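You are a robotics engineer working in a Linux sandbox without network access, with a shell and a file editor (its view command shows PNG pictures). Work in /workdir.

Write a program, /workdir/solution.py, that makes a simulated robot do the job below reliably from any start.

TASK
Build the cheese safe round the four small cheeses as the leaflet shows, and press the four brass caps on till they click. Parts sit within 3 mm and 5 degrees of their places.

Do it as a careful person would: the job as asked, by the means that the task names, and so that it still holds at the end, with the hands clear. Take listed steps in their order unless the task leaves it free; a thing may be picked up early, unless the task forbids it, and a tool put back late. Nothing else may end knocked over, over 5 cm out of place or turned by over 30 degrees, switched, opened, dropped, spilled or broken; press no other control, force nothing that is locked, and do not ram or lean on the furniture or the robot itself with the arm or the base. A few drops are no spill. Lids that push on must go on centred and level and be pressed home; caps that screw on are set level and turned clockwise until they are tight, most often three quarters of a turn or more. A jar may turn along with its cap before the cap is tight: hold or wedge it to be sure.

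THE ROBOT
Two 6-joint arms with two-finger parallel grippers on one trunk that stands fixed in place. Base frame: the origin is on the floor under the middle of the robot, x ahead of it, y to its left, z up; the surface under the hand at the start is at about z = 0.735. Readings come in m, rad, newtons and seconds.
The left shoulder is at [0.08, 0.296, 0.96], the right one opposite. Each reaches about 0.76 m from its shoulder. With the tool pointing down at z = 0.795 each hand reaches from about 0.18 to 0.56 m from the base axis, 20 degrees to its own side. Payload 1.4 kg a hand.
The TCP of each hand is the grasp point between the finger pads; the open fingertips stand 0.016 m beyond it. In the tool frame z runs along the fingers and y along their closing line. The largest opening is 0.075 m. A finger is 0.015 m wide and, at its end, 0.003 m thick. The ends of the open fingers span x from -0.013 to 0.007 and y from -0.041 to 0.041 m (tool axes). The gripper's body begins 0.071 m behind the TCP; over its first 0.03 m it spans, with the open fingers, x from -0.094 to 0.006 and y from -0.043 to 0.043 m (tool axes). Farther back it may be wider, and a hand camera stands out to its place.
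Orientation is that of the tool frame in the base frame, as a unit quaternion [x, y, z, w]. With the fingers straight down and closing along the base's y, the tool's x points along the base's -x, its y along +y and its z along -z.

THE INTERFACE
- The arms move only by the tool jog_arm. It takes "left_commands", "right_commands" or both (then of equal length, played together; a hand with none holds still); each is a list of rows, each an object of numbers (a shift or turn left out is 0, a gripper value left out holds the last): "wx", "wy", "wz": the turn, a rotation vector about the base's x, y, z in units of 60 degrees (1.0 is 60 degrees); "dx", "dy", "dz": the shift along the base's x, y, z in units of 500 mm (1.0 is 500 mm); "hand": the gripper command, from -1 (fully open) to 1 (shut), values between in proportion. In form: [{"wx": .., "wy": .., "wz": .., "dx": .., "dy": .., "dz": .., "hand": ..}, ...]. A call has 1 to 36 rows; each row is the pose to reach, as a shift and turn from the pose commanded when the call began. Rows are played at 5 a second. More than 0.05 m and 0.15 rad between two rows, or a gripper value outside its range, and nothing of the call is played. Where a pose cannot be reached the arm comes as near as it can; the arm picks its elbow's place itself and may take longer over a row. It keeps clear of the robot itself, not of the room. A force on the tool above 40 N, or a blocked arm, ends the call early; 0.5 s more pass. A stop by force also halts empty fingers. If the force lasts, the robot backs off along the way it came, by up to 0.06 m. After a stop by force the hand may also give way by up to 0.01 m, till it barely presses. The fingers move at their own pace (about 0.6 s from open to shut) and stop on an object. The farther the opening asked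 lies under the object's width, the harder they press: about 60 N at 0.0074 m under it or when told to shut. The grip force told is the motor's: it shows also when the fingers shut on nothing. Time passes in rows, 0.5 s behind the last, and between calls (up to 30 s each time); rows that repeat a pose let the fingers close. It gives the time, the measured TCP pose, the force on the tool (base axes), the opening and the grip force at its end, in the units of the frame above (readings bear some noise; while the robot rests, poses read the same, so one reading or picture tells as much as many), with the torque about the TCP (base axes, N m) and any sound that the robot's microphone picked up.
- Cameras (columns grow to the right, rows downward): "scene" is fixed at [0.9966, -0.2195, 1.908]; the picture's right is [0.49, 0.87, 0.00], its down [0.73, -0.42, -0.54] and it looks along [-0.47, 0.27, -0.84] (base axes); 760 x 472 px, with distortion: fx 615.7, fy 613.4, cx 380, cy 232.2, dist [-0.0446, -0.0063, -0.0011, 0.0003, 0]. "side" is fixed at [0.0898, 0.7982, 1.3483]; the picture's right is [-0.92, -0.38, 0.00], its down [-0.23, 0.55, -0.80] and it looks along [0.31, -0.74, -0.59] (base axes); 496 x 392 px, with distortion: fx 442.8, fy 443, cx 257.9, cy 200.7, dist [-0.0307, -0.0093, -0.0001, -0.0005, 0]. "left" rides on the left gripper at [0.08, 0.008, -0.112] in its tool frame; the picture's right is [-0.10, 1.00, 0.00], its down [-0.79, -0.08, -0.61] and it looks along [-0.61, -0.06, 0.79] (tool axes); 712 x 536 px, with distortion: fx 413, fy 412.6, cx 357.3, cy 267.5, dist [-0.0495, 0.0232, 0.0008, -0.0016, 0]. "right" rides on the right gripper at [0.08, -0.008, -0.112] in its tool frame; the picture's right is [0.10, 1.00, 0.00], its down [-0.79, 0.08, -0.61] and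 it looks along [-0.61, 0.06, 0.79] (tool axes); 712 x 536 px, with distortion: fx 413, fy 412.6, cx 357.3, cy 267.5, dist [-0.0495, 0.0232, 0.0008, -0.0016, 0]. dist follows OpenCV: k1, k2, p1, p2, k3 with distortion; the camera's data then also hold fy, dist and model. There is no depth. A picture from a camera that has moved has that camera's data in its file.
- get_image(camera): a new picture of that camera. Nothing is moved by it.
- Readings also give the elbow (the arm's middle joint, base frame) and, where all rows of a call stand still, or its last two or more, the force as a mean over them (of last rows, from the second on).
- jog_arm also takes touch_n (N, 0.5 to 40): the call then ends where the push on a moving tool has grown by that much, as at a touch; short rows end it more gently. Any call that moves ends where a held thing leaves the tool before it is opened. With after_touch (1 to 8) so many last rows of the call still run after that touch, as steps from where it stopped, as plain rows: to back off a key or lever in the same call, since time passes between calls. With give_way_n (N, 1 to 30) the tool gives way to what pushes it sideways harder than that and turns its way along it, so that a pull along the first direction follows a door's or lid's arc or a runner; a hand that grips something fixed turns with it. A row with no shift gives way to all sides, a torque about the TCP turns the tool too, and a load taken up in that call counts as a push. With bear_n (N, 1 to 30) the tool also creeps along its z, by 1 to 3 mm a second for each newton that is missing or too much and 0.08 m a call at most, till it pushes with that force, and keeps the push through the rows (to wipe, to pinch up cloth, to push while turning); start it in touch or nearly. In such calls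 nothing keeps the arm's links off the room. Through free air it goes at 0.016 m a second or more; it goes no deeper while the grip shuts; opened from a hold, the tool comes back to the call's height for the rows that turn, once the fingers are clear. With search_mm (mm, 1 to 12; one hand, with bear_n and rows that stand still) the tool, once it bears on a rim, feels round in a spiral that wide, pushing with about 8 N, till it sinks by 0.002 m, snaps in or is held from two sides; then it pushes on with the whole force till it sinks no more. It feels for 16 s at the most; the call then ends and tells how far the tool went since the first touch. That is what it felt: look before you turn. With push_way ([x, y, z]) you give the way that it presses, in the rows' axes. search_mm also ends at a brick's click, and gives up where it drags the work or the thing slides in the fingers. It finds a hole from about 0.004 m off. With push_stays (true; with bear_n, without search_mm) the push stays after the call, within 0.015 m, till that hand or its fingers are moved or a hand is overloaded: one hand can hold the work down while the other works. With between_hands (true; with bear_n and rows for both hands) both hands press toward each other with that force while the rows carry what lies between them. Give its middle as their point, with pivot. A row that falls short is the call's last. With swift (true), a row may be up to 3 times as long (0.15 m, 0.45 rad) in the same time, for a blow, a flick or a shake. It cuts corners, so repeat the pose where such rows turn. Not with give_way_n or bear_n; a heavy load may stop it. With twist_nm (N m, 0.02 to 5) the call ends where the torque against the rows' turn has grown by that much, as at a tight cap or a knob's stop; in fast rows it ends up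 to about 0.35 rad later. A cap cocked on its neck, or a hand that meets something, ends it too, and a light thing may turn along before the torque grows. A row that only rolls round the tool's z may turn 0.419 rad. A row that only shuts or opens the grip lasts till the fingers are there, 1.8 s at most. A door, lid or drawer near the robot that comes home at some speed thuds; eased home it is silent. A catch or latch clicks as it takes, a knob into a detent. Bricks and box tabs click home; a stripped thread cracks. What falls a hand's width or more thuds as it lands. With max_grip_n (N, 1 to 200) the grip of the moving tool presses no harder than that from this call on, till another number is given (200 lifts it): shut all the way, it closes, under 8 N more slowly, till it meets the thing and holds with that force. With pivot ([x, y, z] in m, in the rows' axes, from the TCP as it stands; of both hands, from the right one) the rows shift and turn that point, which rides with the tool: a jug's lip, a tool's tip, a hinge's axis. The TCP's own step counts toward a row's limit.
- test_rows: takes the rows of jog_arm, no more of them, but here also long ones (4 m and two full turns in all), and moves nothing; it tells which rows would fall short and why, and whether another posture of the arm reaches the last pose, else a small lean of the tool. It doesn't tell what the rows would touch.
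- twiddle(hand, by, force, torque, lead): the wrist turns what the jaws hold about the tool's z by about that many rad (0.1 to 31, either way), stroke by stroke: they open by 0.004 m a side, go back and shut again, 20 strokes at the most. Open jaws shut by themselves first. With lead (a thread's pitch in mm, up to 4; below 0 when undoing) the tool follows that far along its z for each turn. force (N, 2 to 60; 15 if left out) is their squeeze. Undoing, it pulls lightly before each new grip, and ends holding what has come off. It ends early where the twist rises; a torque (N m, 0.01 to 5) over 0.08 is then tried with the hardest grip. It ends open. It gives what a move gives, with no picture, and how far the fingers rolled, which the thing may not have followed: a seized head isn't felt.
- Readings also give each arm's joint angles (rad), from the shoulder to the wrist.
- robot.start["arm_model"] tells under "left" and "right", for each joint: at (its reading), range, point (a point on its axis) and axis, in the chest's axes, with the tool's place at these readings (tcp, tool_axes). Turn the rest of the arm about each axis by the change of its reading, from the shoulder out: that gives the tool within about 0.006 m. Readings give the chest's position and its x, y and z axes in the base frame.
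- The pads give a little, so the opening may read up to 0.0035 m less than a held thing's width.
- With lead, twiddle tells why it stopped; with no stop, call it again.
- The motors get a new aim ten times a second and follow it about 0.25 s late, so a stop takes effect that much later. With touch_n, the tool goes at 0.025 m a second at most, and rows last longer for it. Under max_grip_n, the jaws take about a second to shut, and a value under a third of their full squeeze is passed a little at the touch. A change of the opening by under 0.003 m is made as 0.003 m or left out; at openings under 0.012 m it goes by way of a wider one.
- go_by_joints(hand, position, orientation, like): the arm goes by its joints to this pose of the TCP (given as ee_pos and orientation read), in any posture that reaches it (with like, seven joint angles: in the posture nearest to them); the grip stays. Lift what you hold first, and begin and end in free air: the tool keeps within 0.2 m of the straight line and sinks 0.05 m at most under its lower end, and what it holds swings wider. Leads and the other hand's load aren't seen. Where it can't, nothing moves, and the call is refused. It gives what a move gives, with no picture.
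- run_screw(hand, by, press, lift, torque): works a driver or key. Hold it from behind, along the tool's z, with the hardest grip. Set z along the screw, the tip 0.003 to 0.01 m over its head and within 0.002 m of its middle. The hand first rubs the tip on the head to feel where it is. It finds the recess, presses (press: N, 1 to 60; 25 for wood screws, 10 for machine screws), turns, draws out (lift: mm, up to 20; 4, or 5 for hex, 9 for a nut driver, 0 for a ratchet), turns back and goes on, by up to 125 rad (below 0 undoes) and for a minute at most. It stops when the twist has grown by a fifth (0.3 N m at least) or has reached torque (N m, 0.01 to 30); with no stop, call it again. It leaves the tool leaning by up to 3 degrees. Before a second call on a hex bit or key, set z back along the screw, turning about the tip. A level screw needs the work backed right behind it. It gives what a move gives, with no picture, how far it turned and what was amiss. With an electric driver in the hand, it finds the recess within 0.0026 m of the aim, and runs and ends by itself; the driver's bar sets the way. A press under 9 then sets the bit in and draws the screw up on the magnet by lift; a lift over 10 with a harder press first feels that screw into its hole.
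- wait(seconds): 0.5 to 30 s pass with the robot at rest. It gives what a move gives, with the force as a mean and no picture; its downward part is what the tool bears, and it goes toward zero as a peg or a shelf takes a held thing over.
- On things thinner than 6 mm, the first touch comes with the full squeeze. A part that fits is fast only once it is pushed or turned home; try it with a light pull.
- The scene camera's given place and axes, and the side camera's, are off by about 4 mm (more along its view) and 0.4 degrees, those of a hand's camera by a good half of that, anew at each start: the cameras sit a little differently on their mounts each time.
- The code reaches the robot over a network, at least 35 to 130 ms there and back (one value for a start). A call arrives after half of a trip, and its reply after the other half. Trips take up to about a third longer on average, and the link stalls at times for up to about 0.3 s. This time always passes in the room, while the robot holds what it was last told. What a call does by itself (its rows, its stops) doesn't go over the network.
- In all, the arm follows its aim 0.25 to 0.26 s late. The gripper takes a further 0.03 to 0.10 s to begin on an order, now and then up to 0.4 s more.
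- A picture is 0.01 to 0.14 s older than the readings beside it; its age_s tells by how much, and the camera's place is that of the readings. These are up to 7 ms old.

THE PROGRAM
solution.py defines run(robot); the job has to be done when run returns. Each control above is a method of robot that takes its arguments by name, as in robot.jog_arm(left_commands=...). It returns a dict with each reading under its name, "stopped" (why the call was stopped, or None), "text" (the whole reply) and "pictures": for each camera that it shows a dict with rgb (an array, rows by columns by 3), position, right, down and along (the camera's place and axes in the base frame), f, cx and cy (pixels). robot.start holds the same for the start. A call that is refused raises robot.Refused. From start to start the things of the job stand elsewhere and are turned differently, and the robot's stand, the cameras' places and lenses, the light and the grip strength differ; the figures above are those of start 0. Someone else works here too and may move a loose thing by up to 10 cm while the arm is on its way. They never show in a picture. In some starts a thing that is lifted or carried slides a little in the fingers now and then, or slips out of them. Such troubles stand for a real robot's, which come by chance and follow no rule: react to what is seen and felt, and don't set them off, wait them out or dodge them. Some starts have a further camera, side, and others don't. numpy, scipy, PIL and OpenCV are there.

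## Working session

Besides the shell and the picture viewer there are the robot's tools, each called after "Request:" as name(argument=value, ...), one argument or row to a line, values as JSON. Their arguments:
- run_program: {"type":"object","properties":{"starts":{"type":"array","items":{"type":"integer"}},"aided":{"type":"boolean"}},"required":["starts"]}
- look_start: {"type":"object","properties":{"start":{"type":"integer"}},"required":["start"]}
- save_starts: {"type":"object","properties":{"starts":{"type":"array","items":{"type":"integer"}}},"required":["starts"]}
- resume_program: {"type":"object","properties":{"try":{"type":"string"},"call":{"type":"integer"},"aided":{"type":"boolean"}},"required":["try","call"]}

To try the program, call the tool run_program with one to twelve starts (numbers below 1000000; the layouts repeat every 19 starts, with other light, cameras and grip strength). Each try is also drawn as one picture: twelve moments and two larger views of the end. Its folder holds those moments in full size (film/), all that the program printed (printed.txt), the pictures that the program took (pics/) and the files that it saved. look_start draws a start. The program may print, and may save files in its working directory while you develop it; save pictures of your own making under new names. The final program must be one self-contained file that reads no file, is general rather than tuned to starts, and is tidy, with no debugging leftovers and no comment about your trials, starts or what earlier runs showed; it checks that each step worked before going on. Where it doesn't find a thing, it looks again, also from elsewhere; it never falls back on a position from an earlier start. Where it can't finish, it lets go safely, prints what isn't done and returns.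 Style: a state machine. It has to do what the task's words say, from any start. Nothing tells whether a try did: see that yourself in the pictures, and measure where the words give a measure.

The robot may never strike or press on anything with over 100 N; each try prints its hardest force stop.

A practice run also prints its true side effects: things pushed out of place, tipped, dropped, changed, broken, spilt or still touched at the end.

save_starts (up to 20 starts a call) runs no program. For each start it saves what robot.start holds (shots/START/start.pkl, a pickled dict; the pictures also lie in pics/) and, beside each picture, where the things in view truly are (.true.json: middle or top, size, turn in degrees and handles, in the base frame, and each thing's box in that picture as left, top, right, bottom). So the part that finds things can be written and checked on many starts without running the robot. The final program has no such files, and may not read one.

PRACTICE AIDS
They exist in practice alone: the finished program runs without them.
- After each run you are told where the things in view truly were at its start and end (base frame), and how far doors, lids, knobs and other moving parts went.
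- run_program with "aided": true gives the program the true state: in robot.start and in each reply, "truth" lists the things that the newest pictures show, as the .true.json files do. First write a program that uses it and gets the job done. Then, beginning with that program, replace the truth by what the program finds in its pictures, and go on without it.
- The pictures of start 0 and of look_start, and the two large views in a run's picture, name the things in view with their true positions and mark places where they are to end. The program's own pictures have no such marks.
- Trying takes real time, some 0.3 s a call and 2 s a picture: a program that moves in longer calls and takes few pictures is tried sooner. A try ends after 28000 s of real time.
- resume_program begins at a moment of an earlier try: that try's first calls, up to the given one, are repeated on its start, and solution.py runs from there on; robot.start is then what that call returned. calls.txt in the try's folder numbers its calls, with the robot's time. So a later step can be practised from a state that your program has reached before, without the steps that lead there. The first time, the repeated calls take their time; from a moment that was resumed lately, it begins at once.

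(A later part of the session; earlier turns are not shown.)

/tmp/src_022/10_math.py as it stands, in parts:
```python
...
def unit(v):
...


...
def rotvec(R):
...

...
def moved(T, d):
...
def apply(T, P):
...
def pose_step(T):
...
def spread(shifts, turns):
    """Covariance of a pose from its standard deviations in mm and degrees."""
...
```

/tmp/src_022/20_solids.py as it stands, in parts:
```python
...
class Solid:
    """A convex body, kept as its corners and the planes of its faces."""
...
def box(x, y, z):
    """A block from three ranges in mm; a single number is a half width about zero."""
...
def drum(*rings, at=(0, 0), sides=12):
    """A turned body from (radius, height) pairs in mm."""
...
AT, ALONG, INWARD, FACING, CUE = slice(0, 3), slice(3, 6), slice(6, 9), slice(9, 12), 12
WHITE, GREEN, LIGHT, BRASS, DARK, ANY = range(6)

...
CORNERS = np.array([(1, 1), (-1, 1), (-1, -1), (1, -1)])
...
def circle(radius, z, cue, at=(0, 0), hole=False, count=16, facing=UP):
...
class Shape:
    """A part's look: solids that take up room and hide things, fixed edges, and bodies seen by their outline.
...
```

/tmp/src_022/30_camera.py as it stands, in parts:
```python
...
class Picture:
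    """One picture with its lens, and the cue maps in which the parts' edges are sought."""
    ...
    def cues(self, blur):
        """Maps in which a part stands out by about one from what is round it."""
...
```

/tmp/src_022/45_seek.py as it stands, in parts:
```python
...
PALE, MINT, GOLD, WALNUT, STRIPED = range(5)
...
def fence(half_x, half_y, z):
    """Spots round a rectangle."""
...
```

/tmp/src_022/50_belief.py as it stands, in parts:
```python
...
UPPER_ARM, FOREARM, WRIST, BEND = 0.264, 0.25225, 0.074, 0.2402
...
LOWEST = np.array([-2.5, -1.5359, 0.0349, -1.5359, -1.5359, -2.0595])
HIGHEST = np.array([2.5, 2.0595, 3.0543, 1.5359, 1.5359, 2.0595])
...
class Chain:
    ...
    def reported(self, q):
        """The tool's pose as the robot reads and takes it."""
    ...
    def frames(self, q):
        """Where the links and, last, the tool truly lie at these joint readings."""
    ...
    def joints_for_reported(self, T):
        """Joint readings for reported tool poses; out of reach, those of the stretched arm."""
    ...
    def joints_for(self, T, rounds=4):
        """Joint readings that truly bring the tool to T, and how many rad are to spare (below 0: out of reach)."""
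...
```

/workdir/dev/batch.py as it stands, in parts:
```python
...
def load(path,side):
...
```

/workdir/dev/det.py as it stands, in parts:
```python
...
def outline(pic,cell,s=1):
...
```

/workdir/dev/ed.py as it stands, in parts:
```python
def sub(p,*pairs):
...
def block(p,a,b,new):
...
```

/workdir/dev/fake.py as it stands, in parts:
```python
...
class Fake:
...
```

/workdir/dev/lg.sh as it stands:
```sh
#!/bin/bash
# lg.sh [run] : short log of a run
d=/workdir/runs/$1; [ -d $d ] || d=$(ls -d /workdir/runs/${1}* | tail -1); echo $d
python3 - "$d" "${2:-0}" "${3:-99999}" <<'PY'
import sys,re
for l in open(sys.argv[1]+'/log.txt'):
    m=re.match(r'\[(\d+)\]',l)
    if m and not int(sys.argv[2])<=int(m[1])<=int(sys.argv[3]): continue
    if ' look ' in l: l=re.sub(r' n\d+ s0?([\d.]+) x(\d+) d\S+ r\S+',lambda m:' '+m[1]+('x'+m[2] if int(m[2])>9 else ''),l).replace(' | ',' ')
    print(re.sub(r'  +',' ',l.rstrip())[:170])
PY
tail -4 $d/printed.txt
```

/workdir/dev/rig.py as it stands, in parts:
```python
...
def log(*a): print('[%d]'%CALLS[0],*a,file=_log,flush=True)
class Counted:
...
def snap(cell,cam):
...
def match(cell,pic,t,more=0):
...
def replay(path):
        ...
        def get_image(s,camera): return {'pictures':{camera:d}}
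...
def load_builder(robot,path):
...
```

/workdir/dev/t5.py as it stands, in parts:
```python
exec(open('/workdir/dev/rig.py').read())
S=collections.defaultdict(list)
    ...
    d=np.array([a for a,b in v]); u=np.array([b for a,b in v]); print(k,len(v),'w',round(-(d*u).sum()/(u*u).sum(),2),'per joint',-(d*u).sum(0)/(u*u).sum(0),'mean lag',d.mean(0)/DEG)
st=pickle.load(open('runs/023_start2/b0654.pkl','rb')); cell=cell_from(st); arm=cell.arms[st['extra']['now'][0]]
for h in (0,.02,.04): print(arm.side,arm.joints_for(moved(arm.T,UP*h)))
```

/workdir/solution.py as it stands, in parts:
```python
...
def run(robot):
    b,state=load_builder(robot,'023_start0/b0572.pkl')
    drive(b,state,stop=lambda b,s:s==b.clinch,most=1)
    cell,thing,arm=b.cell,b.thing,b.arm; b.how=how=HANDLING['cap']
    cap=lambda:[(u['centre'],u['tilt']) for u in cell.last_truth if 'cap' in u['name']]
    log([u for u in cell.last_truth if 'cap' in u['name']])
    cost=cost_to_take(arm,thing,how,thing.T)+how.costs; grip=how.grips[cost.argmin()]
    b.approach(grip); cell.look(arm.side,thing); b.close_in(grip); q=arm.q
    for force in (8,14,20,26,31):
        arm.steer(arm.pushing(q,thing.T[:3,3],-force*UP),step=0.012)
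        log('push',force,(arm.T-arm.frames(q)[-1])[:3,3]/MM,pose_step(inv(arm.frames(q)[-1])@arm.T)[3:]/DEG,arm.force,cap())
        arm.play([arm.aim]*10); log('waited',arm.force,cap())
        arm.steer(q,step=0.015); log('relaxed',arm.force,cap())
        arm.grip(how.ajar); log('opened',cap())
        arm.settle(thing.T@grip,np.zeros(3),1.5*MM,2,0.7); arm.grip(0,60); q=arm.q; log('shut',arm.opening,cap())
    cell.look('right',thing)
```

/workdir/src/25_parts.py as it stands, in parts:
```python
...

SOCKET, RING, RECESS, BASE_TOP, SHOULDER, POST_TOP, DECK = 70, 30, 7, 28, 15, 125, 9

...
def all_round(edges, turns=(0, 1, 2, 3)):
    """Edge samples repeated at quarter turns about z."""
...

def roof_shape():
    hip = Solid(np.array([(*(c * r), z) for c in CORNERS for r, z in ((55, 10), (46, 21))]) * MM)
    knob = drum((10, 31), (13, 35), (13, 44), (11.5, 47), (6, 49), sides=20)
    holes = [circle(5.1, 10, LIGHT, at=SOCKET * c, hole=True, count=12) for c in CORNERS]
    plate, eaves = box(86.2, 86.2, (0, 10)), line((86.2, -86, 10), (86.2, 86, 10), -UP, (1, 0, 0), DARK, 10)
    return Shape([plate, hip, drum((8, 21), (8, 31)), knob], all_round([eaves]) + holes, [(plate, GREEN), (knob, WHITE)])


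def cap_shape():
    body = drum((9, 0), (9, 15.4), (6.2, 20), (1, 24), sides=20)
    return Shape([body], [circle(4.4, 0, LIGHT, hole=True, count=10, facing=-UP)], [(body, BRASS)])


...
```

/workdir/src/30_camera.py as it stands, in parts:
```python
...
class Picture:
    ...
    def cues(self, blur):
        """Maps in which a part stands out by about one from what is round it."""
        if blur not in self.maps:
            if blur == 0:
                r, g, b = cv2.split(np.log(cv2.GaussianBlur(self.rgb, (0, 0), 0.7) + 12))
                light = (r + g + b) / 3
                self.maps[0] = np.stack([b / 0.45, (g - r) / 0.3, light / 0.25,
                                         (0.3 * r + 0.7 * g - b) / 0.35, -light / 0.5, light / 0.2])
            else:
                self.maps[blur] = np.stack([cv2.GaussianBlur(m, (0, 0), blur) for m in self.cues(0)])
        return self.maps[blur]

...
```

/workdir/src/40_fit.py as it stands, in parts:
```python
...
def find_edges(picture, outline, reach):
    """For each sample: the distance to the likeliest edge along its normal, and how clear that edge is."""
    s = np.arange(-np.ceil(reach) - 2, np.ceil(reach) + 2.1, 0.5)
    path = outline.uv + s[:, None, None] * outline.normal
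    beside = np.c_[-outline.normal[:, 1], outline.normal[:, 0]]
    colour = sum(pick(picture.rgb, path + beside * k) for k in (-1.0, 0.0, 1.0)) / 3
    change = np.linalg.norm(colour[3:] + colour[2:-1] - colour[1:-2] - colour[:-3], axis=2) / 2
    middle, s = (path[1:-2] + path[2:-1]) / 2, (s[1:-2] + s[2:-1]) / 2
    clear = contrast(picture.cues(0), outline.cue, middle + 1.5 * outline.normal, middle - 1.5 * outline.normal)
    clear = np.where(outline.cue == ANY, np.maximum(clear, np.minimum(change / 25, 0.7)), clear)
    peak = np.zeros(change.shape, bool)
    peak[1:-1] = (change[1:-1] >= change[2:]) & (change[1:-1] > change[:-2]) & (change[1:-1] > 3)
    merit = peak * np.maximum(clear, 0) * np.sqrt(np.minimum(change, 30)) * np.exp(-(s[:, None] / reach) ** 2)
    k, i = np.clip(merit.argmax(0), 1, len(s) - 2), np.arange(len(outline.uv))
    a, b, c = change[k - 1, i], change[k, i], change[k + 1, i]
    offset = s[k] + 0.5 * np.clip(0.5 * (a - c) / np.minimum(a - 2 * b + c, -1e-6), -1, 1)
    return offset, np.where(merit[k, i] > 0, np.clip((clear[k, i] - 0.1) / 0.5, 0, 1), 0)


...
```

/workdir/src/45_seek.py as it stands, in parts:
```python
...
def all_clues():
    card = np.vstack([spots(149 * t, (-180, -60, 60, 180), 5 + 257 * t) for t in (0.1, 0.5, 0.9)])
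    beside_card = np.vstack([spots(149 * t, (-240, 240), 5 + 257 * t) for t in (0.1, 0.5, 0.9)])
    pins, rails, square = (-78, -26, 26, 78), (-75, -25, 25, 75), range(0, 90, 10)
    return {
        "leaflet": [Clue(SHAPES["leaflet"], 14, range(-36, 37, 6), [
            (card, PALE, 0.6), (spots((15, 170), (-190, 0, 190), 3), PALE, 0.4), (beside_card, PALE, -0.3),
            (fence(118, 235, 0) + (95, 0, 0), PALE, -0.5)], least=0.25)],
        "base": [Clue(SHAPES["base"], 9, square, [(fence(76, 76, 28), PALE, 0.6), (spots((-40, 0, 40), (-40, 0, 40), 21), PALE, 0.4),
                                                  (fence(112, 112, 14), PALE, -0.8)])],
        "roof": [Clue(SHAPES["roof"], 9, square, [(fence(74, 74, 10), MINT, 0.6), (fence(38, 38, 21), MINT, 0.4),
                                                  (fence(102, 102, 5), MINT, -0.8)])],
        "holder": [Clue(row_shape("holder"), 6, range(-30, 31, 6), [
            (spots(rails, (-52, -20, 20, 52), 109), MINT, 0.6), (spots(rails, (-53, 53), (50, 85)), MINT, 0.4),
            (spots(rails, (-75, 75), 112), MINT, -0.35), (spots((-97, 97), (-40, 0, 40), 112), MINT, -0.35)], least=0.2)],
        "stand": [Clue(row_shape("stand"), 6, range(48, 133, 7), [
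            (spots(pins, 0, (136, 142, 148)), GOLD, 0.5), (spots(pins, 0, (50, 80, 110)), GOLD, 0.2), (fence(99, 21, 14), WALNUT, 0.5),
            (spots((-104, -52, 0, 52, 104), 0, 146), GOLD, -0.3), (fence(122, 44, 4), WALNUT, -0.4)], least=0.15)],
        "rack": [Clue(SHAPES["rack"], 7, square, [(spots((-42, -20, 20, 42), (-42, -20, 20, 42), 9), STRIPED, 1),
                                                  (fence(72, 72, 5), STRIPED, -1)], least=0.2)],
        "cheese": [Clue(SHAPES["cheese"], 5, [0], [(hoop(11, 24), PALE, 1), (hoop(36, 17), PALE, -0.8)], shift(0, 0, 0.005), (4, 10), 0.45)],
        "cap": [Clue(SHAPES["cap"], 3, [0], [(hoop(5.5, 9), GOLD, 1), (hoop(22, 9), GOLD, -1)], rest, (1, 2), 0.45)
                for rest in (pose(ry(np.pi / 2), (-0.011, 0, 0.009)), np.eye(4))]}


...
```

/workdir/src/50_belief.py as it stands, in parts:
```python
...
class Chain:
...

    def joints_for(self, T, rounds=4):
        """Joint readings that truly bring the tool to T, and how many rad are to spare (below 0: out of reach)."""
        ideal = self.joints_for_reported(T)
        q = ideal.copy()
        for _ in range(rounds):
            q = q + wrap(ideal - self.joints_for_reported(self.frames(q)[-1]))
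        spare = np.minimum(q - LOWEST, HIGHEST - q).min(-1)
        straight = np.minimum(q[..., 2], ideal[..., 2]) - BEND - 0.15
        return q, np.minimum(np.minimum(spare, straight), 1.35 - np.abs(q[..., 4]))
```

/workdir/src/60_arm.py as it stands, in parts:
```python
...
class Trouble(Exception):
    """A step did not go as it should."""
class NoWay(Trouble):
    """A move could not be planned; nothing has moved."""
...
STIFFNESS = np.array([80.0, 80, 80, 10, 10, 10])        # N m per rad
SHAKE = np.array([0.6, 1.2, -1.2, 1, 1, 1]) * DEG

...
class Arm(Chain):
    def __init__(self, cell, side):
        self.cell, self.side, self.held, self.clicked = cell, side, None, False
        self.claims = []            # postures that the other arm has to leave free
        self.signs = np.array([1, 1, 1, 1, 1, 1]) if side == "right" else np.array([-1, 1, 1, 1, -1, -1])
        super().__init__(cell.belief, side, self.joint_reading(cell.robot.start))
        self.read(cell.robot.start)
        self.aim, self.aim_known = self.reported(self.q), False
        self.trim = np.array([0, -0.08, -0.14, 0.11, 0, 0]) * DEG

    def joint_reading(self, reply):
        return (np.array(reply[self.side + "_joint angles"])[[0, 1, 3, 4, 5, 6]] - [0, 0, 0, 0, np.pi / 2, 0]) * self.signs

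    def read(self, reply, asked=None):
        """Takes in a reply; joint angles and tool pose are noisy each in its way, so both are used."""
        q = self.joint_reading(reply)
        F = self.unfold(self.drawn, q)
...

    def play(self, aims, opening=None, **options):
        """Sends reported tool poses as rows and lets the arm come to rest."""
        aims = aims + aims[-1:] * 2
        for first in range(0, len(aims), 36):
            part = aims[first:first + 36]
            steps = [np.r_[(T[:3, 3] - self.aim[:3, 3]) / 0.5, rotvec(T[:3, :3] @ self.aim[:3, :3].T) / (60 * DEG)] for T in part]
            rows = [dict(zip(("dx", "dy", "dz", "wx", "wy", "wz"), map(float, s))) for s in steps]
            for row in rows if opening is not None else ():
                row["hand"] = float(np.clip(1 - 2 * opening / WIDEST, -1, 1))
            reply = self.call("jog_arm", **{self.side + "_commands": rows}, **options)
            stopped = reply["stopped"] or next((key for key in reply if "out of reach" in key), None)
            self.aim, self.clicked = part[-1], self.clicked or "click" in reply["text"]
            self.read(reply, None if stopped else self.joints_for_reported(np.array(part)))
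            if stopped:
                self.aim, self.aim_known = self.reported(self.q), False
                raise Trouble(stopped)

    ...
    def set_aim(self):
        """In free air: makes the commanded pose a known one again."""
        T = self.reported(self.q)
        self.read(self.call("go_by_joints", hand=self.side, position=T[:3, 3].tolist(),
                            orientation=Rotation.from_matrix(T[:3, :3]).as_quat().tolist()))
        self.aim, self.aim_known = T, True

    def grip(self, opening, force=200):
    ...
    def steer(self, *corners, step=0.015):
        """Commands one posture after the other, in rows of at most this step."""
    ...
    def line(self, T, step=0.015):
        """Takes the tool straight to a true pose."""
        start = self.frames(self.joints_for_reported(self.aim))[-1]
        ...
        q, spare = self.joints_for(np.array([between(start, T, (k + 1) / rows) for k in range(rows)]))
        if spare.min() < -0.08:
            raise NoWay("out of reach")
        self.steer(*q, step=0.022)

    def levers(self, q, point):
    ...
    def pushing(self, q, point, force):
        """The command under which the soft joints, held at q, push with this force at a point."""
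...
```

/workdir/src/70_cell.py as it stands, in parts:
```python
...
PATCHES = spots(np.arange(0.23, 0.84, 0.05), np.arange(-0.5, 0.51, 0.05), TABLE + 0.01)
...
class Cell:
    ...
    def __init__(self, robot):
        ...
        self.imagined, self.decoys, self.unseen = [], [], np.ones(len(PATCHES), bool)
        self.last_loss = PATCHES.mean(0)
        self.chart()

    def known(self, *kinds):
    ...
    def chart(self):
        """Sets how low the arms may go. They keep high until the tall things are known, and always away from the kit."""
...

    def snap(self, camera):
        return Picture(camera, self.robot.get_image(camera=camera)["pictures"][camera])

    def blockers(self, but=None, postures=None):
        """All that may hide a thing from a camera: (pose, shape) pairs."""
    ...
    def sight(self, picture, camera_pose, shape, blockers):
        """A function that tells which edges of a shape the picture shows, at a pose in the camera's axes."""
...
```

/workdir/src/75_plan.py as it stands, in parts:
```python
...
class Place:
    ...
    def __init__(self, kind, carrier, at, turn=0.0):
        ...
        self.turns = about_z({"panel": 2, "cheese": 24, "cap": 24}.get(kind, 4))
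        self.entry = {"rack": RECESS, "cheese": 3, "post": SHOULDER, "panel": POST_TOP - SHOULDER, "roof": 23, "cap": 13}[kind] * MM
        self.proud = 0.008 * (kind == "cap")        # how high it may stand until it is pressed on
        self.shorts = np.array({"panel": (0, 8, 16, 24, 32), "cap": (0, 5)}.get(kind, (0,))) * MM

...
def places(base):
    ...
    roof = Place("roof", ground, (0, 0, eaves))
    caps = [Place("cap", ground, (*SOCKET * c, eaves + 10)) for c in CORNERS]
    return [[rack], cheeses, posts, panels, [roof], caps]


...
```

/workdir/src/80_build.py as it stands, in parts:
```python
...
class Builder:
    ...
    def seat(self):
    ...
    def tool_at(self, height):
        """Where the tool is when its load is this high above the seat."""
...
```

View /workdir/v/a.png

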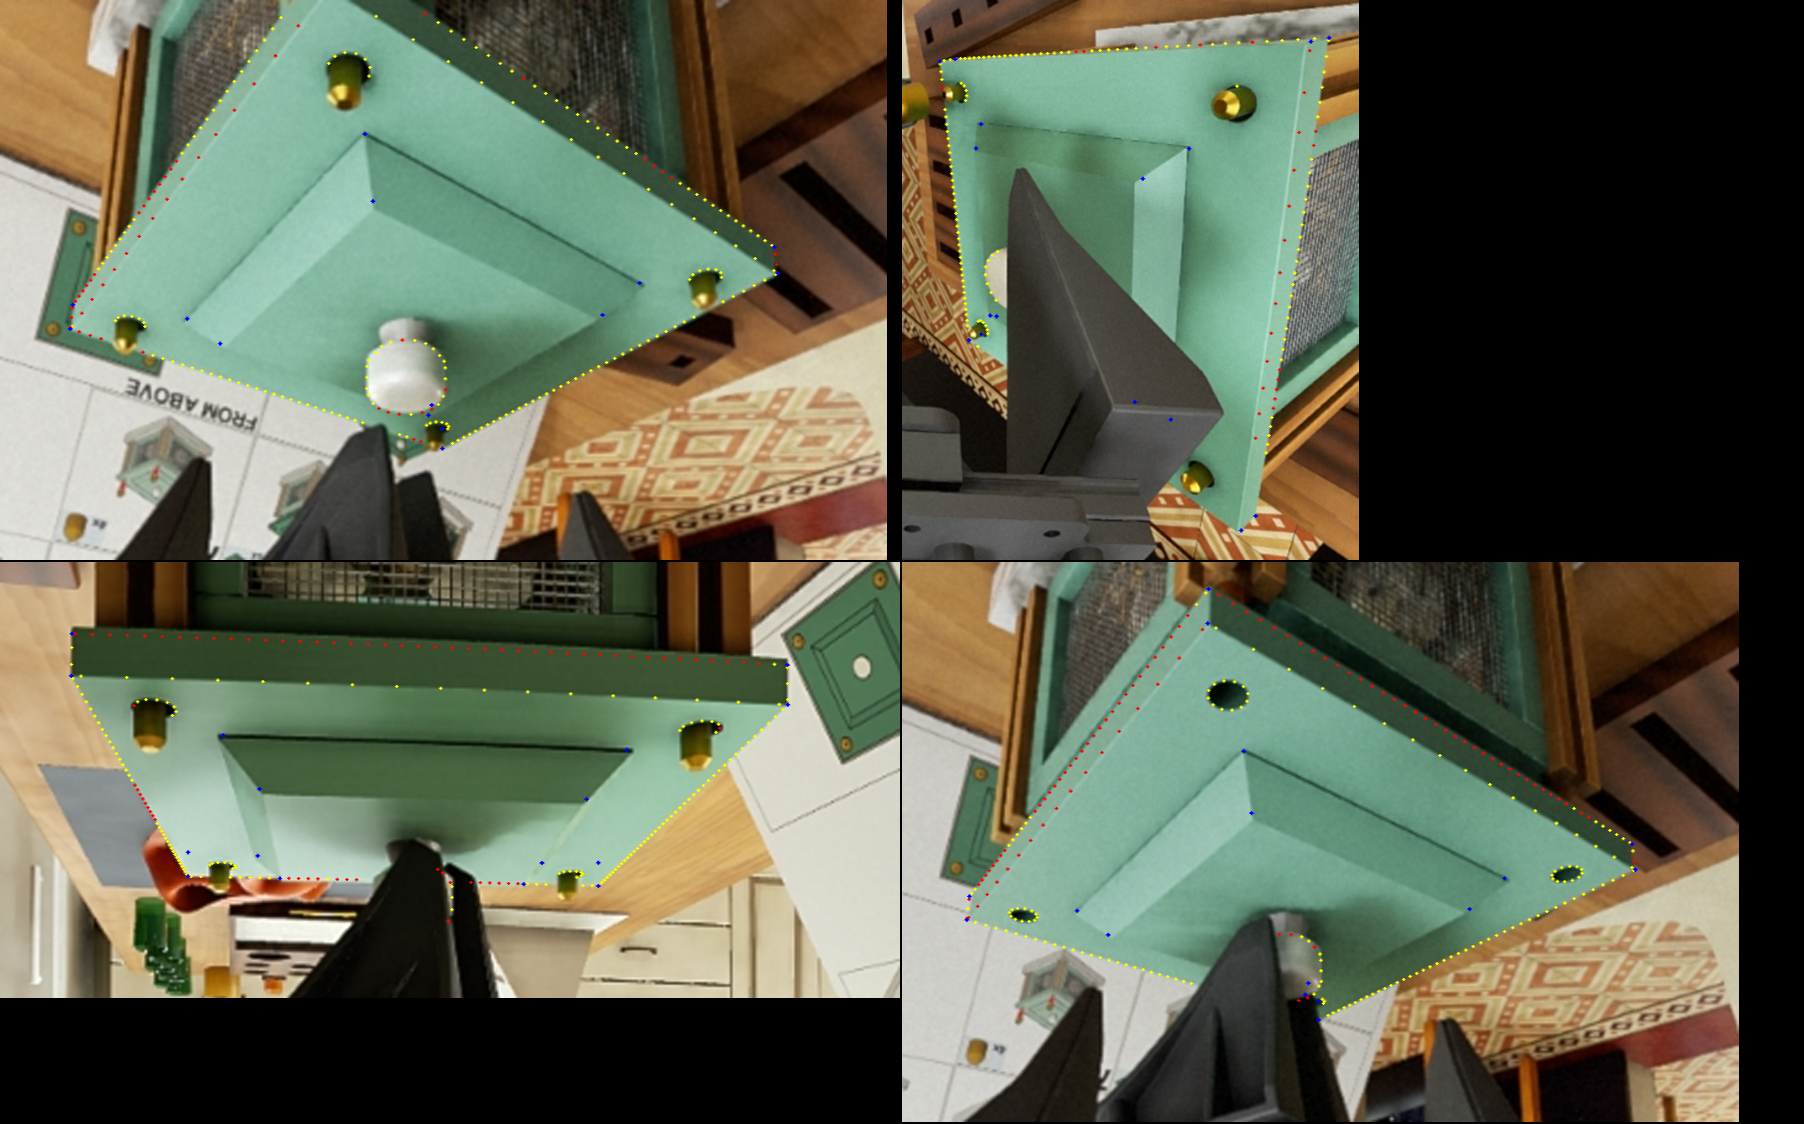

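```bash
cd /workdir; cat > /tmp/r4.py <<'E'
exec(open('/workdir/dev/rig.py').read())
import re
V=[]
for run in ('023_start0','023_start1','023_start2','023_start10'):
    ns=[int(m[1]) for l in open('/workdir/runs/%s/log.txt'%run) for m in [re.match(r'\[(\d+)\] look (left|right).*roof0',l)] if m]
    ns=sorted(set(ns))[-40::3]
    for n in ns:
        try: cell,cam=replay('/workdir/runs/%s/s%04d.pkl'%(run,n))
        except Exception as e: continue
        pic=cell.snap(cam); roof=[t for t in cell.things if t.kind=='roof'][0]
        T=inv(cell.cameras[cam].T)@roof.T
        if np.linalg.norm(T[:3,3])>.4: continue
        pic.cues(0); V.append((pic,T,cell.cameras[cam].T,cell.blockers(roof)))
print(len(V))
def make(t=12,h=86.2,hb=55.6,ht=46,hz=22,kz=0,hr=5.1):
    hip = Solid(np.array([(*(c * r), z) for c in CORNERS for r, z in ((hb, t), (ht, hz))]) * MM)
    knob = drum(*[(r,z+kz) for r,z in ((10, 31), (13, 35), (13, 44), (11.5, 47), (6, 49))], sides=20)
    holes = [circle(hr, t, LIGHT, at=SOCKET * c, hole=True, count=12) for c in CORNERS]
    plate, eaves = box(h, h, (0, t)), line((h, -86, t), (h, 86, t), -UP, (1, 0, 0), ANY, 10)
    hips=[line((hb,-hb,t),(hb,hb,t),UP,UP,ANY,9),line((ht,-ht,hz),(ht,ht,hz),(-1,0,0),UP,ANY,9)]
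    return Shape([plate, hip, drum((8, 21), (8, 31)), knob], all_round([eaves]+hips) + holes, [(plate, ANY), (knob, ANY)])
def score(**k):
    S=make(**k); out=[]
    for pic,T,eye,B in V:
        f=Fit(pic,cell.sight(pic,eye,S,B),T,spread(1.5,.7),np.random.default_rng(0)); out.append((f.share,f.misfit) if f.count else (0,1))
    return np.mean(out,0)
P=dict(t=12,h=86.2,hb=55.6,ht=46,hz=22,kz=0,hr=5.1)
for name,vals in (('t',(11,11.5,12,12.5)),('hz',(21,22,23,24)),('ht',(45,45.5,46,47)),('hb',(55,55.5,56,56.5)),('kz',(-1,0,1,2)),('h',(85.8,86,86.3)),('hz',(22,22.5,23,23.5)),('t',(11.5,12,12.5))):
    R=[score(**{**P,name:v}) for v in vals]; print(name,[(v,r.round(3).tolist()) for v,r in zip(vals,R)],flush=True); P[name]=vals[np.argmin([r[1] for r in R])]
print(P)
E
OMP_NUM_THREADS=1 python3 /tmp/r4.py
```

```text
44
t [(11, [0.766, 0.408]), (11.5, [0.778, 0.412]), (12, [0.767, 0.415]), (12.5, [0.745, 0.438])]
hz [(21, [0.754, 0.422]), (22, [0.766, 0.408]), (23, [0.763, 0.413]), (24, [0.776, 0.408])]
ht [(45, [0.818, 0.378]), (45.5, [0.811, 0.381]), (46, [0.776, 0.408]), (47, [0.748, 0.416])]
hb [(55, [0.806, 0.387]), (55.5, [0.818, 0.381]), (56, [0.836, 0.361]), (56.5, [0.829, 0.367])]
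kz [(-1, [0.811, 0.38]), (0, [0.836, 0.361]), (1, [0.836, 0.365]), (2, [0.798, 0.381])]
h [(85.8, [0.847, 0.349]), (86, [0.843, 0.353]), (86.3, [0.828, 0.369])]
hz [(22, [0.808, 0.37]), (22.5, [0.84, 0.357]), (23, [0.87, 0.315]), (23.5, [0.869, 0.328])]
t [(11.5, [0.871, 0.339]), (12, [0.839, 0.365]), (12.5, [0.814, 0.389])]
{'t': 11.5, 'h': 85.8, 'hb': 56, 'ht': 45, 'hz': 23, 'kz': 0, 'hr': 5.1}
```

```bash
cd /workdir; python3 - <<'E'
s=open('/tmp/r4.py').read()
i=s.index("P=dict(t=12")
s=s[:i]+'''P=dict(t=11,h=86,hb=56,ht=45,hz=23,kz=0,hr=5.1)
for name,vals in (('t',(10.5,11,11.3,11.6)),('ht',(44.3,44.8,45.2)),('kz',(0,.5,1)),('hz',(22.7,23,23.3)),('hr',(4.9,5.1,5.3)),('h',(85.8,86,86.2))):
    R=[score(**{**P,name:v}) for v in vals]; print(name,[(v,r.round(3).tolist()) for v,r in zip(vals,R)],flush=True); P[name]=vals[np.argmin([r[1] for r in R])]
print(P)
'''
open('/tmp/r4.py','w').write(s)
E
OMP_NUM_THREADS=1 python3 /tmp/r4.py
```

```text
44
t [(10.5, [0.86, 0.339]), (11, [0.871, 0.325]), (11.3, [0.872, 0.339]), (11.6, [0.859, 0.353])]
ht [(44.3, [0.797, 0.38]), (44.8, [0.867, 0.337]), (45.2, [0.866, 0.331])]
kz [(0, [0.866, 0.331]), (0.5, [0.851, 0.34]), (1, [0.841, 0.346])]
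hz [(22.7, [0.849, 0.348]), (23, [0.866, 0.331]), (23.3, [0.869, 0.33])]
hr [(4.9, [0.869, 0.333]), (5.1, [0.869, 0.33]), (5.3, [0.873, 0.339])]
h [(85.8, [0.866, 0.337]), (86, [0.869, 0.33]), (86.2, [0.87, 0.33])]
{'t': 11, 'h': 86, 'hb': 56, 'ht': 45.2, 'hz': 23.3, 'kz': 0, 'hr': 5.1}
```

```bash
cd /workdir; cat > /tmp/r5.py <<'E'
exec(open('/workdir/dev/rig.py').read()); exec(open('/workdir/dev/fake.py').read())
for p in ('023_start2/b0625.pkl','023_start2/b0635.pkl','023_start2/b0642.pkl','023_start2/b0649.pkl','023_start2/b0653.pkl','023_start2/b0654.pkl'):
    b,st=load_builder(Fake(2),p); arm=b.arm
    print(p,st.__name__,arm.q.round(2),'aim',arm.joints_for_reported(arm.aim).round(2))
    for h in (0,.023,.051):
        q,sp=arm.joints_for(moved(b.seat(),UP*h)@b.move.hold); print('   plan',h,q.round(2),sp.round(2))
    if arm.held: print('   held',arm.joints_for(b.tool_at(0)),pose_step(b.thing.local@b.move.hold)*U)
    print('   now',[arm.joints_for(moved(arm.T,UP*h))[1].round(2) for h in (0,.01,.02,.04)])
E
OMP_NUM_THREADS=1 python3 /tmp/r5.py; dev/lg.sh 023_start1 515 545
```

```text
023_start2/b0625.pkl reach [-0.06  0.32  1.55  1.19 -0.04 -0.33] aim [-0.06  0.31  1.55  1.19 -0.04 -0.33]
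   plan 0 [0.79 0.87 0.94 0.65 0.11 0.11] 0.55
   plan 0.023 [0.79 0.88 0.84 0.75 0.11 0.11] 0.45
   plan 0.051 [0.79 0.91 0.68 0.88 0.11 0.11] 0.29
   now [np.float64(0.34), np.float64(0.31), np.float64(0.27), np.float64(0.18)]
023_start2/b0635.pkl carry [ 0.13  0.23  2.5  -0.21 -0.08 -0.11] aim [ 0.13  0.2   2.49 -0.23 -0.08 -0.11]
   plan 0 [0.79 0.87 0.94 0.65 0.11 0.11] 0.55
   plan 0.023 [0.79 0.88 0.84 0.75 0.11 0.11] 0.45
   plan 0.051 [0.79 0.91 0.67 0.88 0.11 0.11] 0.28
   held (array([0.79, 0.88, 0.92, 0.65, 0.11, 0.11]), np.float64(0.5341423698056078)) [ 2.32  0.05 -1.69 -0.03  0.32 -0.03]
   now [np.float64(0.55), np.float64(0.57), np.float64(0.58), np.float64(0.61)]
023_start2/b0642.pkl lower [0.78 0.96 0.65 0.9  0.1  0.11] aim [0.79 0.94 0.65 0.88 0.1  0.11]
   plan 0 [0.79 0.87 0.94 0.65 0.11 0.11] 0.55
   plan 0.023 [0.79 0.88 0.84 0.75 0.11 0.11] 0.45
   plan 0.051 [0.79 0.91 0.67 0.88 0.11 0.11] 0.28
   held (array([0.79, 0.96, 0.76, 0.79, 0.1 , 0.11]), np.float64(0.37406810036291827)) [ 2.48  0.22 -1.42  0.   -2.65 -0.14]
   now [np.float64(0.26), np.float64(0.18), np.float64(0.07), np.float64(-2.36)]
023_start2/b0649.pkl press_home [0.79 1.   0.6  0.94 0.1  0.11] aim [0.79 0.96 0.63 0.9  0.1  0.11]
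   plan 0 [0.79 0.87 0.94 0.65 0.1  0.11] 0.55
   plan 0.023 [0.79 0.88 0.84 0.75 0.1  0.11] 0.45
   plan 0.051 [0.79 0.91 0.67 0.89 0.1  0.11] 0.28
   held (array([0.78, 1.15, 0.36, 1.07, 0.09, 0.11]), np.float64(-0.026062508010845753)) [ 2.99  0.33 -1.58 -0.04 -6.63  0.  ]
   now [np.float64(0.21), np.float64(0.12), np.float64(-0.03), np.float64(-2.39)]
023_start2/b0653.pkl release [0.78 1.2  0.26 1.13 0.09 0.11] aim [0.78 1.15 0.36 1.07 0.09 0.11]
   plan 0 [0.79 0.89 0.92 0.67 0.1  0.11] 0.53
   plan 0.023 [0.79 0.89 0.81 0.76 0.1  0.11] 0.42
   plan 0.051 [0.79 0.93 0.64 0.9  0.1  0.11] 0.25
   held (array([ 0.78,  1.4 , -0.14,  1.33,  0.08,  0.11]), np.float64(-0.5258463108235563)) [ 2.93  0.36 -2.11 -0.01 -6.91  0.12]
   now [np.float64(-0.09), np.float64(-2.43), np.float64(-2.41), np.float64(-2.35)]
023_start2/b0654.pkl recover [0.78 1.2  0.25 1.13 0.09 0.11] aim [0.78 1.15 0.36 1.07 0.09 0.11]
   plan 0 [0.79 0.89 0.92 0.66 0.1  0.11] 0.53
   plan 0.023 [0.79 0.89 0.81 0.76 0.1  0.11] 0.42
   plan 0.051 [0.79 0.93 0.64 0.9  0.1  0.11] 0.25
   now [np.float64(-0.09), np.float64(-2.43), np.float64(-2.41), np.float64(-2.35)]
/workdir/runs/023_start1
[515] nod [-2.54 -0.46 -8.54] [ 2.51 2.16 -1.57]
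[515] == press_home
[516] press [-2.4 -1.14 -0.93 -0.26 0.58 0.09] [0.08 0.04 7.03]
[518] look left 0.2s base0 .79 roof0 .90
[518] offset [ 0.48 0.01 1.49 -0.01 0.38 0.11] ERR 0.6 0.0 1.0 yaw 0.1 tilt 0.4/0.0
[519] look right 0.1s roof0 .80
[519] offset [ 0.49 -0.03 1.42 0.13 0.39 0.1 ] ERR 0.7 -0.1 0.9 yaw 0.1 tilt 0.4/0.0
[519] == release
[521] == inspect
[522] look left 0.2s base0 .78 roof0 .87
[522] offset [ 0.65 -0.18 1.13 0.07 0.39 0.19] ERR 1.8 -0.2 0.6 yaw 0.2 tilt 0.4/0.0
[523] look right 0.1s roof0 .82
[523] offset [ 0.57 -0.19 1.12 0.11 0.47 0.15] ERR 1.8 -0.2 0.6 yaw 0.2 tilt 0.5/0.0
[523] == choose
[523] move cap left 7.7 [0.57 0.04 0.74] [ 0.43 -0.14 0.74] Station tilt 40 40 [-8.29 1.98 3.56] 0.001
[523] == reach
[528] look left 0.1s !base0 .58x24
[528] again cap [0.58 0.03 0.74]
[528] found cap [0.58 0.03 0.74] 1.12
[528] reach True True 1.7 6.2
[528] == grasp
[528] TROUBLE out of reach
[528] == recover
[529] == choose
[529] move cap right 7.5 [ 0.65 -0.19 0.74] [ 0.41 -0.16 0.74] Station tilt 28 28 [-12.58 2.89 6.01] 0.001
[529] == reach
[531] look right 0.1s base0 .89
[531] again cap [ 0.66 -0.18 0.74]
[531] found cap [ 0.58 -0.18 0.74] 1.28
[531] reach True True 73.0 54.3
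[531] == choose
[531] move cap right 9.2 [ 0.59 -0.19 0.75] [0.51 0.11 0.89] Place tilt 20 75 [-12.05 1.81 11.33] 0.005
[531] == reach
[534] look right 0.0s
[534] again cap [ 0.58 -0.18 0.75]
[534] found cap [ 0.57 -0.18 0.74] 1.2
[534] reach True True 3.9 1.3
[534] == grasp
[536] look right 0.1s cap2 .89
[540] grasp miss [2.27 0.78 3.03] opening 16.5 53.3
[542] look right 0.1s cap2 .53 cap2 .60 cap2 .72 cap2 .79
[542] in hand [-3.04 -0.37 3.21 -0.14 2.4 -0.57]
[542] == carry
[545] look right 0.2s !roof0 .19 cap2 .46 cap2 .63 cap2 .70 cap2 .72
[545] offset [-3.56 -2.56 42.1 -0.28 0.2 -0.29]
TROUBLE 663 the cap did not click
TROUBLE 679 the cap did not click
TROUBLE 695 the cap did not click
695 1896 214
```

```bash
cd /workdir; cp -r src /tmp/src_bak_0330; python3 - <<'E'
exec(open('/workdir/dev/ed.py').read())
sub('20_solids.py',("WHITE, GREEN, LIGHT, BRASS, DARK, ANY = range(6)","WHITE, GREEN, LIGHT, BRASS, DARK, ANY, GLOSSY = range(7)       # glossy: green, unless glare washes it out"))
block('25_parts.py','def roof_shape','def cap_shape','''def roof_shape():
    hip = Solid(np.array([(*(c * r), z) for c in CORNERS for r, z in ((56, PLATE), (45.1, 23))]) * MM)
    knob = drum((10, 31), (13, 35), (13, 44), (11.5, 47), (6, 49), sides=20)
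    holes = [circle(5.1, PLATE, LIGHT, at=SOCKET * c, hole=True, count=12) for c in CORNERS]
    ridges = [line((r, -r, z), (r, r, z), inward, facing, ANY, 16) for r, z, inward, facing in
              ((86, PLATE, -UP, (1, 0, 0)), (56, PLATE, UP, unit((1, 0, 0.2))), (45.1, 23, (-1, 0, 0), unit((1, 0, 0.2))))]
    plate = box(86, 86, (0, PLATE))
    return Shape([plate, hip, drum((8, 23), (8, 31)), knob], all_round(ridges) + holes, [(plate, GLOSSY), (knob, ANY)])


''')
sub('25_parts.py',("SOCKET, RING, RECESS, BASE_TOP, SHOULDER, POST_TOP, DECK = 70, 30, 7, 28, 15, 125, 9","SOCKET, RING, RECESS, BASE_TOP, SHOULDER, POST_TOP, DECK, PLATE = 70, 30, 7, 28, 15, 125, 9, 11"))
sub('30_camera.py',("""                light = (r + g + b) / 3
                self.maps[0] = np.stack([b / 0.45, (g - r) / 0.3, light / 0.25,
                                         (0.3 * r + 0.7 * g - b) / 0.35, -light / 0.5, light / 0.2])""","""                light, green = (r + g + b) / 3, (g - r) / 0.3
                self.maps[0] = np.stack([b / 0.45, green, light / 0.25, (0.3 * r + 0.7 * g - b) / 0.35,
                                         -light / 0.5, light / 0.2, green])"""))
sub('40_fit.py',("""    clear = np.where(outline.cue == ANY, np.maximum(clear, np.minimum(change / 25, 0.7)), clear)
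""","""    clear = np.maximum(clear, np.minimum(change / 25, 0.7 * (outline.cue == ANY) + 0.45 * (outline.cue == GLOSSY)))
"""),("peak * np.maximum(clear, 0) *","peak * clear *"))
sub('45_seek.py',("(fence(74, 74, 10), MINT, 0.6), (fence(38, 38, 21), MINT, 0.4)","(fence(74, 74, PLATE), MINT, 0.6), (fence(38, 38, 23), MINT, 0.4)"))
block('50_belief.py','    def joints_for(self',None,'''    def joints_for(self, T, rounds=4):
        """Joint readings that truly bring the tool to T, and how many rad are to spare (below 0: out of reach)."""
        q = self.joints_for_reported(T)
        for _ in range(rounds):
            q = self.joints_for_reported(T @ inv(self.frames(q)[-1]) @ self.reported(q))
        return q, self.spare(q)

    @staticmethod
    def spare(q):
        limits = np.minimum(q - LOWEST, HIGHEST - q).min(-1)
        return np.minimum(np.minimum(limits, q[..., 2] - BEND - 0.15), 1.35 - np.abs(q[..., 4]))
''')
sub('75_plan.py',("(*SOCKET * c, eaves + 10)","(*SOCKET * c, eaves + PLATE + 1)"),('"roof": 23, "cap": 13}','"roof": 23, "cap": 11}'),("self.proud = 0.008 *","self.proud = 0.006 *"))
sub('60_arm.py',
("SHAKE = np","LOADS = {\"roof\": 2.8, \"rack\": 0.9, \"panel\": 0.8, \"cheese\": 0.55, \"post\": 0.55, \"cap\": 0.3}      # N\nSHAKE = np"),
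("self.cell, self.side, self.held, self.clicked = cell, side, None, False","self.cell, self.side, self.held = cell, side, None"),
("""        self.aim, self.aim_known = self.reported(self.q), False
        self.trim""","""        self.aim_here(False)
        self.trim"""),
("""    def play(self, aims""",'''    def aim_here(self, known):
        """The aim is where the tool should be; the pose sent differs from it by what the load takes."""
        self.aim = self.sent = self.reported(self.q)
        self.aim_known = known

    def bearing(self, T):
        """The command under which the soft joints hold the tool at T, with its load."""
        if not self.held:
            return T
        q = self.joints_for_reported(T)
        middle = apply(self.frames(q)[-1] @ self.held.local, self.held.shape.middle)
        return self.reported(self.pushing(q, middle, LOADS[self.held.kind] * UP))

    def play(self, aims'''),
("""            steps = [np.r_[(T[:3, 3] - self.aim[:3, 3]) / 0.5, rotvec(T[:3, :3] @ self.aim[:3, :3].T) / (60 * DEG)] for T in part]
""","""            sent = [self.bearing(T) for T in part]
            steps = [np.r_[(T - self.sent)[:3, 3] / 0.5, rotvec(T[:3, :3] @ self.sent[:3, :3].T) / (60 * DEG)] for T in sent]
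"""),
("""            reply = self.call("jog_arm\"""","""            reply = self.cell.call("jog_arm\""""),
("""            self.aim, self.clicked = part[-1], self.clicked or "click" in reply["text"]
""","""            self.aim, self.sent = part[-1], sent[-1]
"""),
("""                self.aim, self.aim_known = self.reported(self.q), False
                raise Trouble(stopped)

    def call(self, control, **arguments):
        try:
            return getattr(self.cell.robot, control)(**arguments)
        except self.cell.robot.Refused as refusal:
            raise Trouble(str(refusal)) from refusal
""","""                self.aim_here(False)
                raise Trouble(stopped)
"""),
("""        T = self.reported(self.q)
        self.read(self.call("go_by_joints", hand=self.side, position=T[:3, 3].tolist(),
                            orientation=Rotation.from_matrix(T[:3, :3]).as_quat().tolist()))
        self.aim, self.aim_known = T, True
""","""        self.aim_here(False)
        self.read(self.cell.call("go_by_joints", hand=self.side, position=self.aim[:3, 3].tolist(),
                                 orientation=Rotation.from_matrix(self.aim[:3, :3]).as_quat().tolist()))
        self.aim_known = True
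"""),
("""        if spare.min() < -0.08:
            raise NoWay("out of reach")
        self.steer(*q, step=0.022)
""","""        if spare.min() < min(-0.08, spare[0] - 0.01) or spare[-1] < -0.12:
            raise NoWay("out of reach")
        self.steer(*q, step=0.022)

    def withdraw(self, way):
        \"\"\"Takes an empty hand straight up or, where the arm is too short for that, back along its fingers.\"\"\"
        T = self.T
        for direction in (UP, unit(UP - T[:3, 2]), -T[:3, 2]):
            with contextlib.suppress(NoWay):
                return self.line(moved(T, way * direction))
"""))
sub('70_cell.py',
("""        self.last_loss = PATCHES.mean(0)
        self.chart()
""","""        self.last_loss, self.snaps = PATCHES.mean(0), 0
        self.chart()

    def call(self, control, **arguments):
        \"\"\"Uses a control of the robot, and counts the snaps that it hears.\"\"\"
        try:
            reply = getattr(self.robot, control)(**arguments)
        except self.robot.Refused as refusal:
            raise Trouble(str(refusal)) from refusal
        self.snaps += any(sound in str(reply.get("heard")) for sound in ("snap", "click"))
        return reply
"""),
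("""    def snap(self, camera):
        return Picture(camera, self.robot.get_image(camera=camera)["pictures"][camera])""","""    def shoot(self, camera):
        return Picture(camera, self.call("get_image", camera=camera)["pictures"][camera])"""))
E
sed -i 's/\.snap(/.shoot(/g' src/*.py; grep -n "snap\|shoot" src/*.py dev/*.py | grep -v "^src/.*shoot"
```

```text
src/70_cell.py:60:        self.last_loss, self.snaps = PATCHES.mean(0), 0
src/70_cell.py:64:        """Uses a control of the robot, and counts the snaps that it hears."""
src/70_cell.py:69:        self.snaps += any(sound in str(reply.get("heard")) for sound in ("snap", "click"))
dev/calib.py:7:    pic=cell.snap(cam); arm=cell.arms[cam]
dev/edges.py:35:    pic=_snap(cell,cam); eye=cell.cameras[cam]
dev/rig.py:52:_snap,_match,_study=Cell.snap,Cell.match,Cell.study
dev/rig.py:54:def snap(cell,cam):
dev/rig.py:68:Cell.snap,Cell.match,Cell.study=snap,match,study
```

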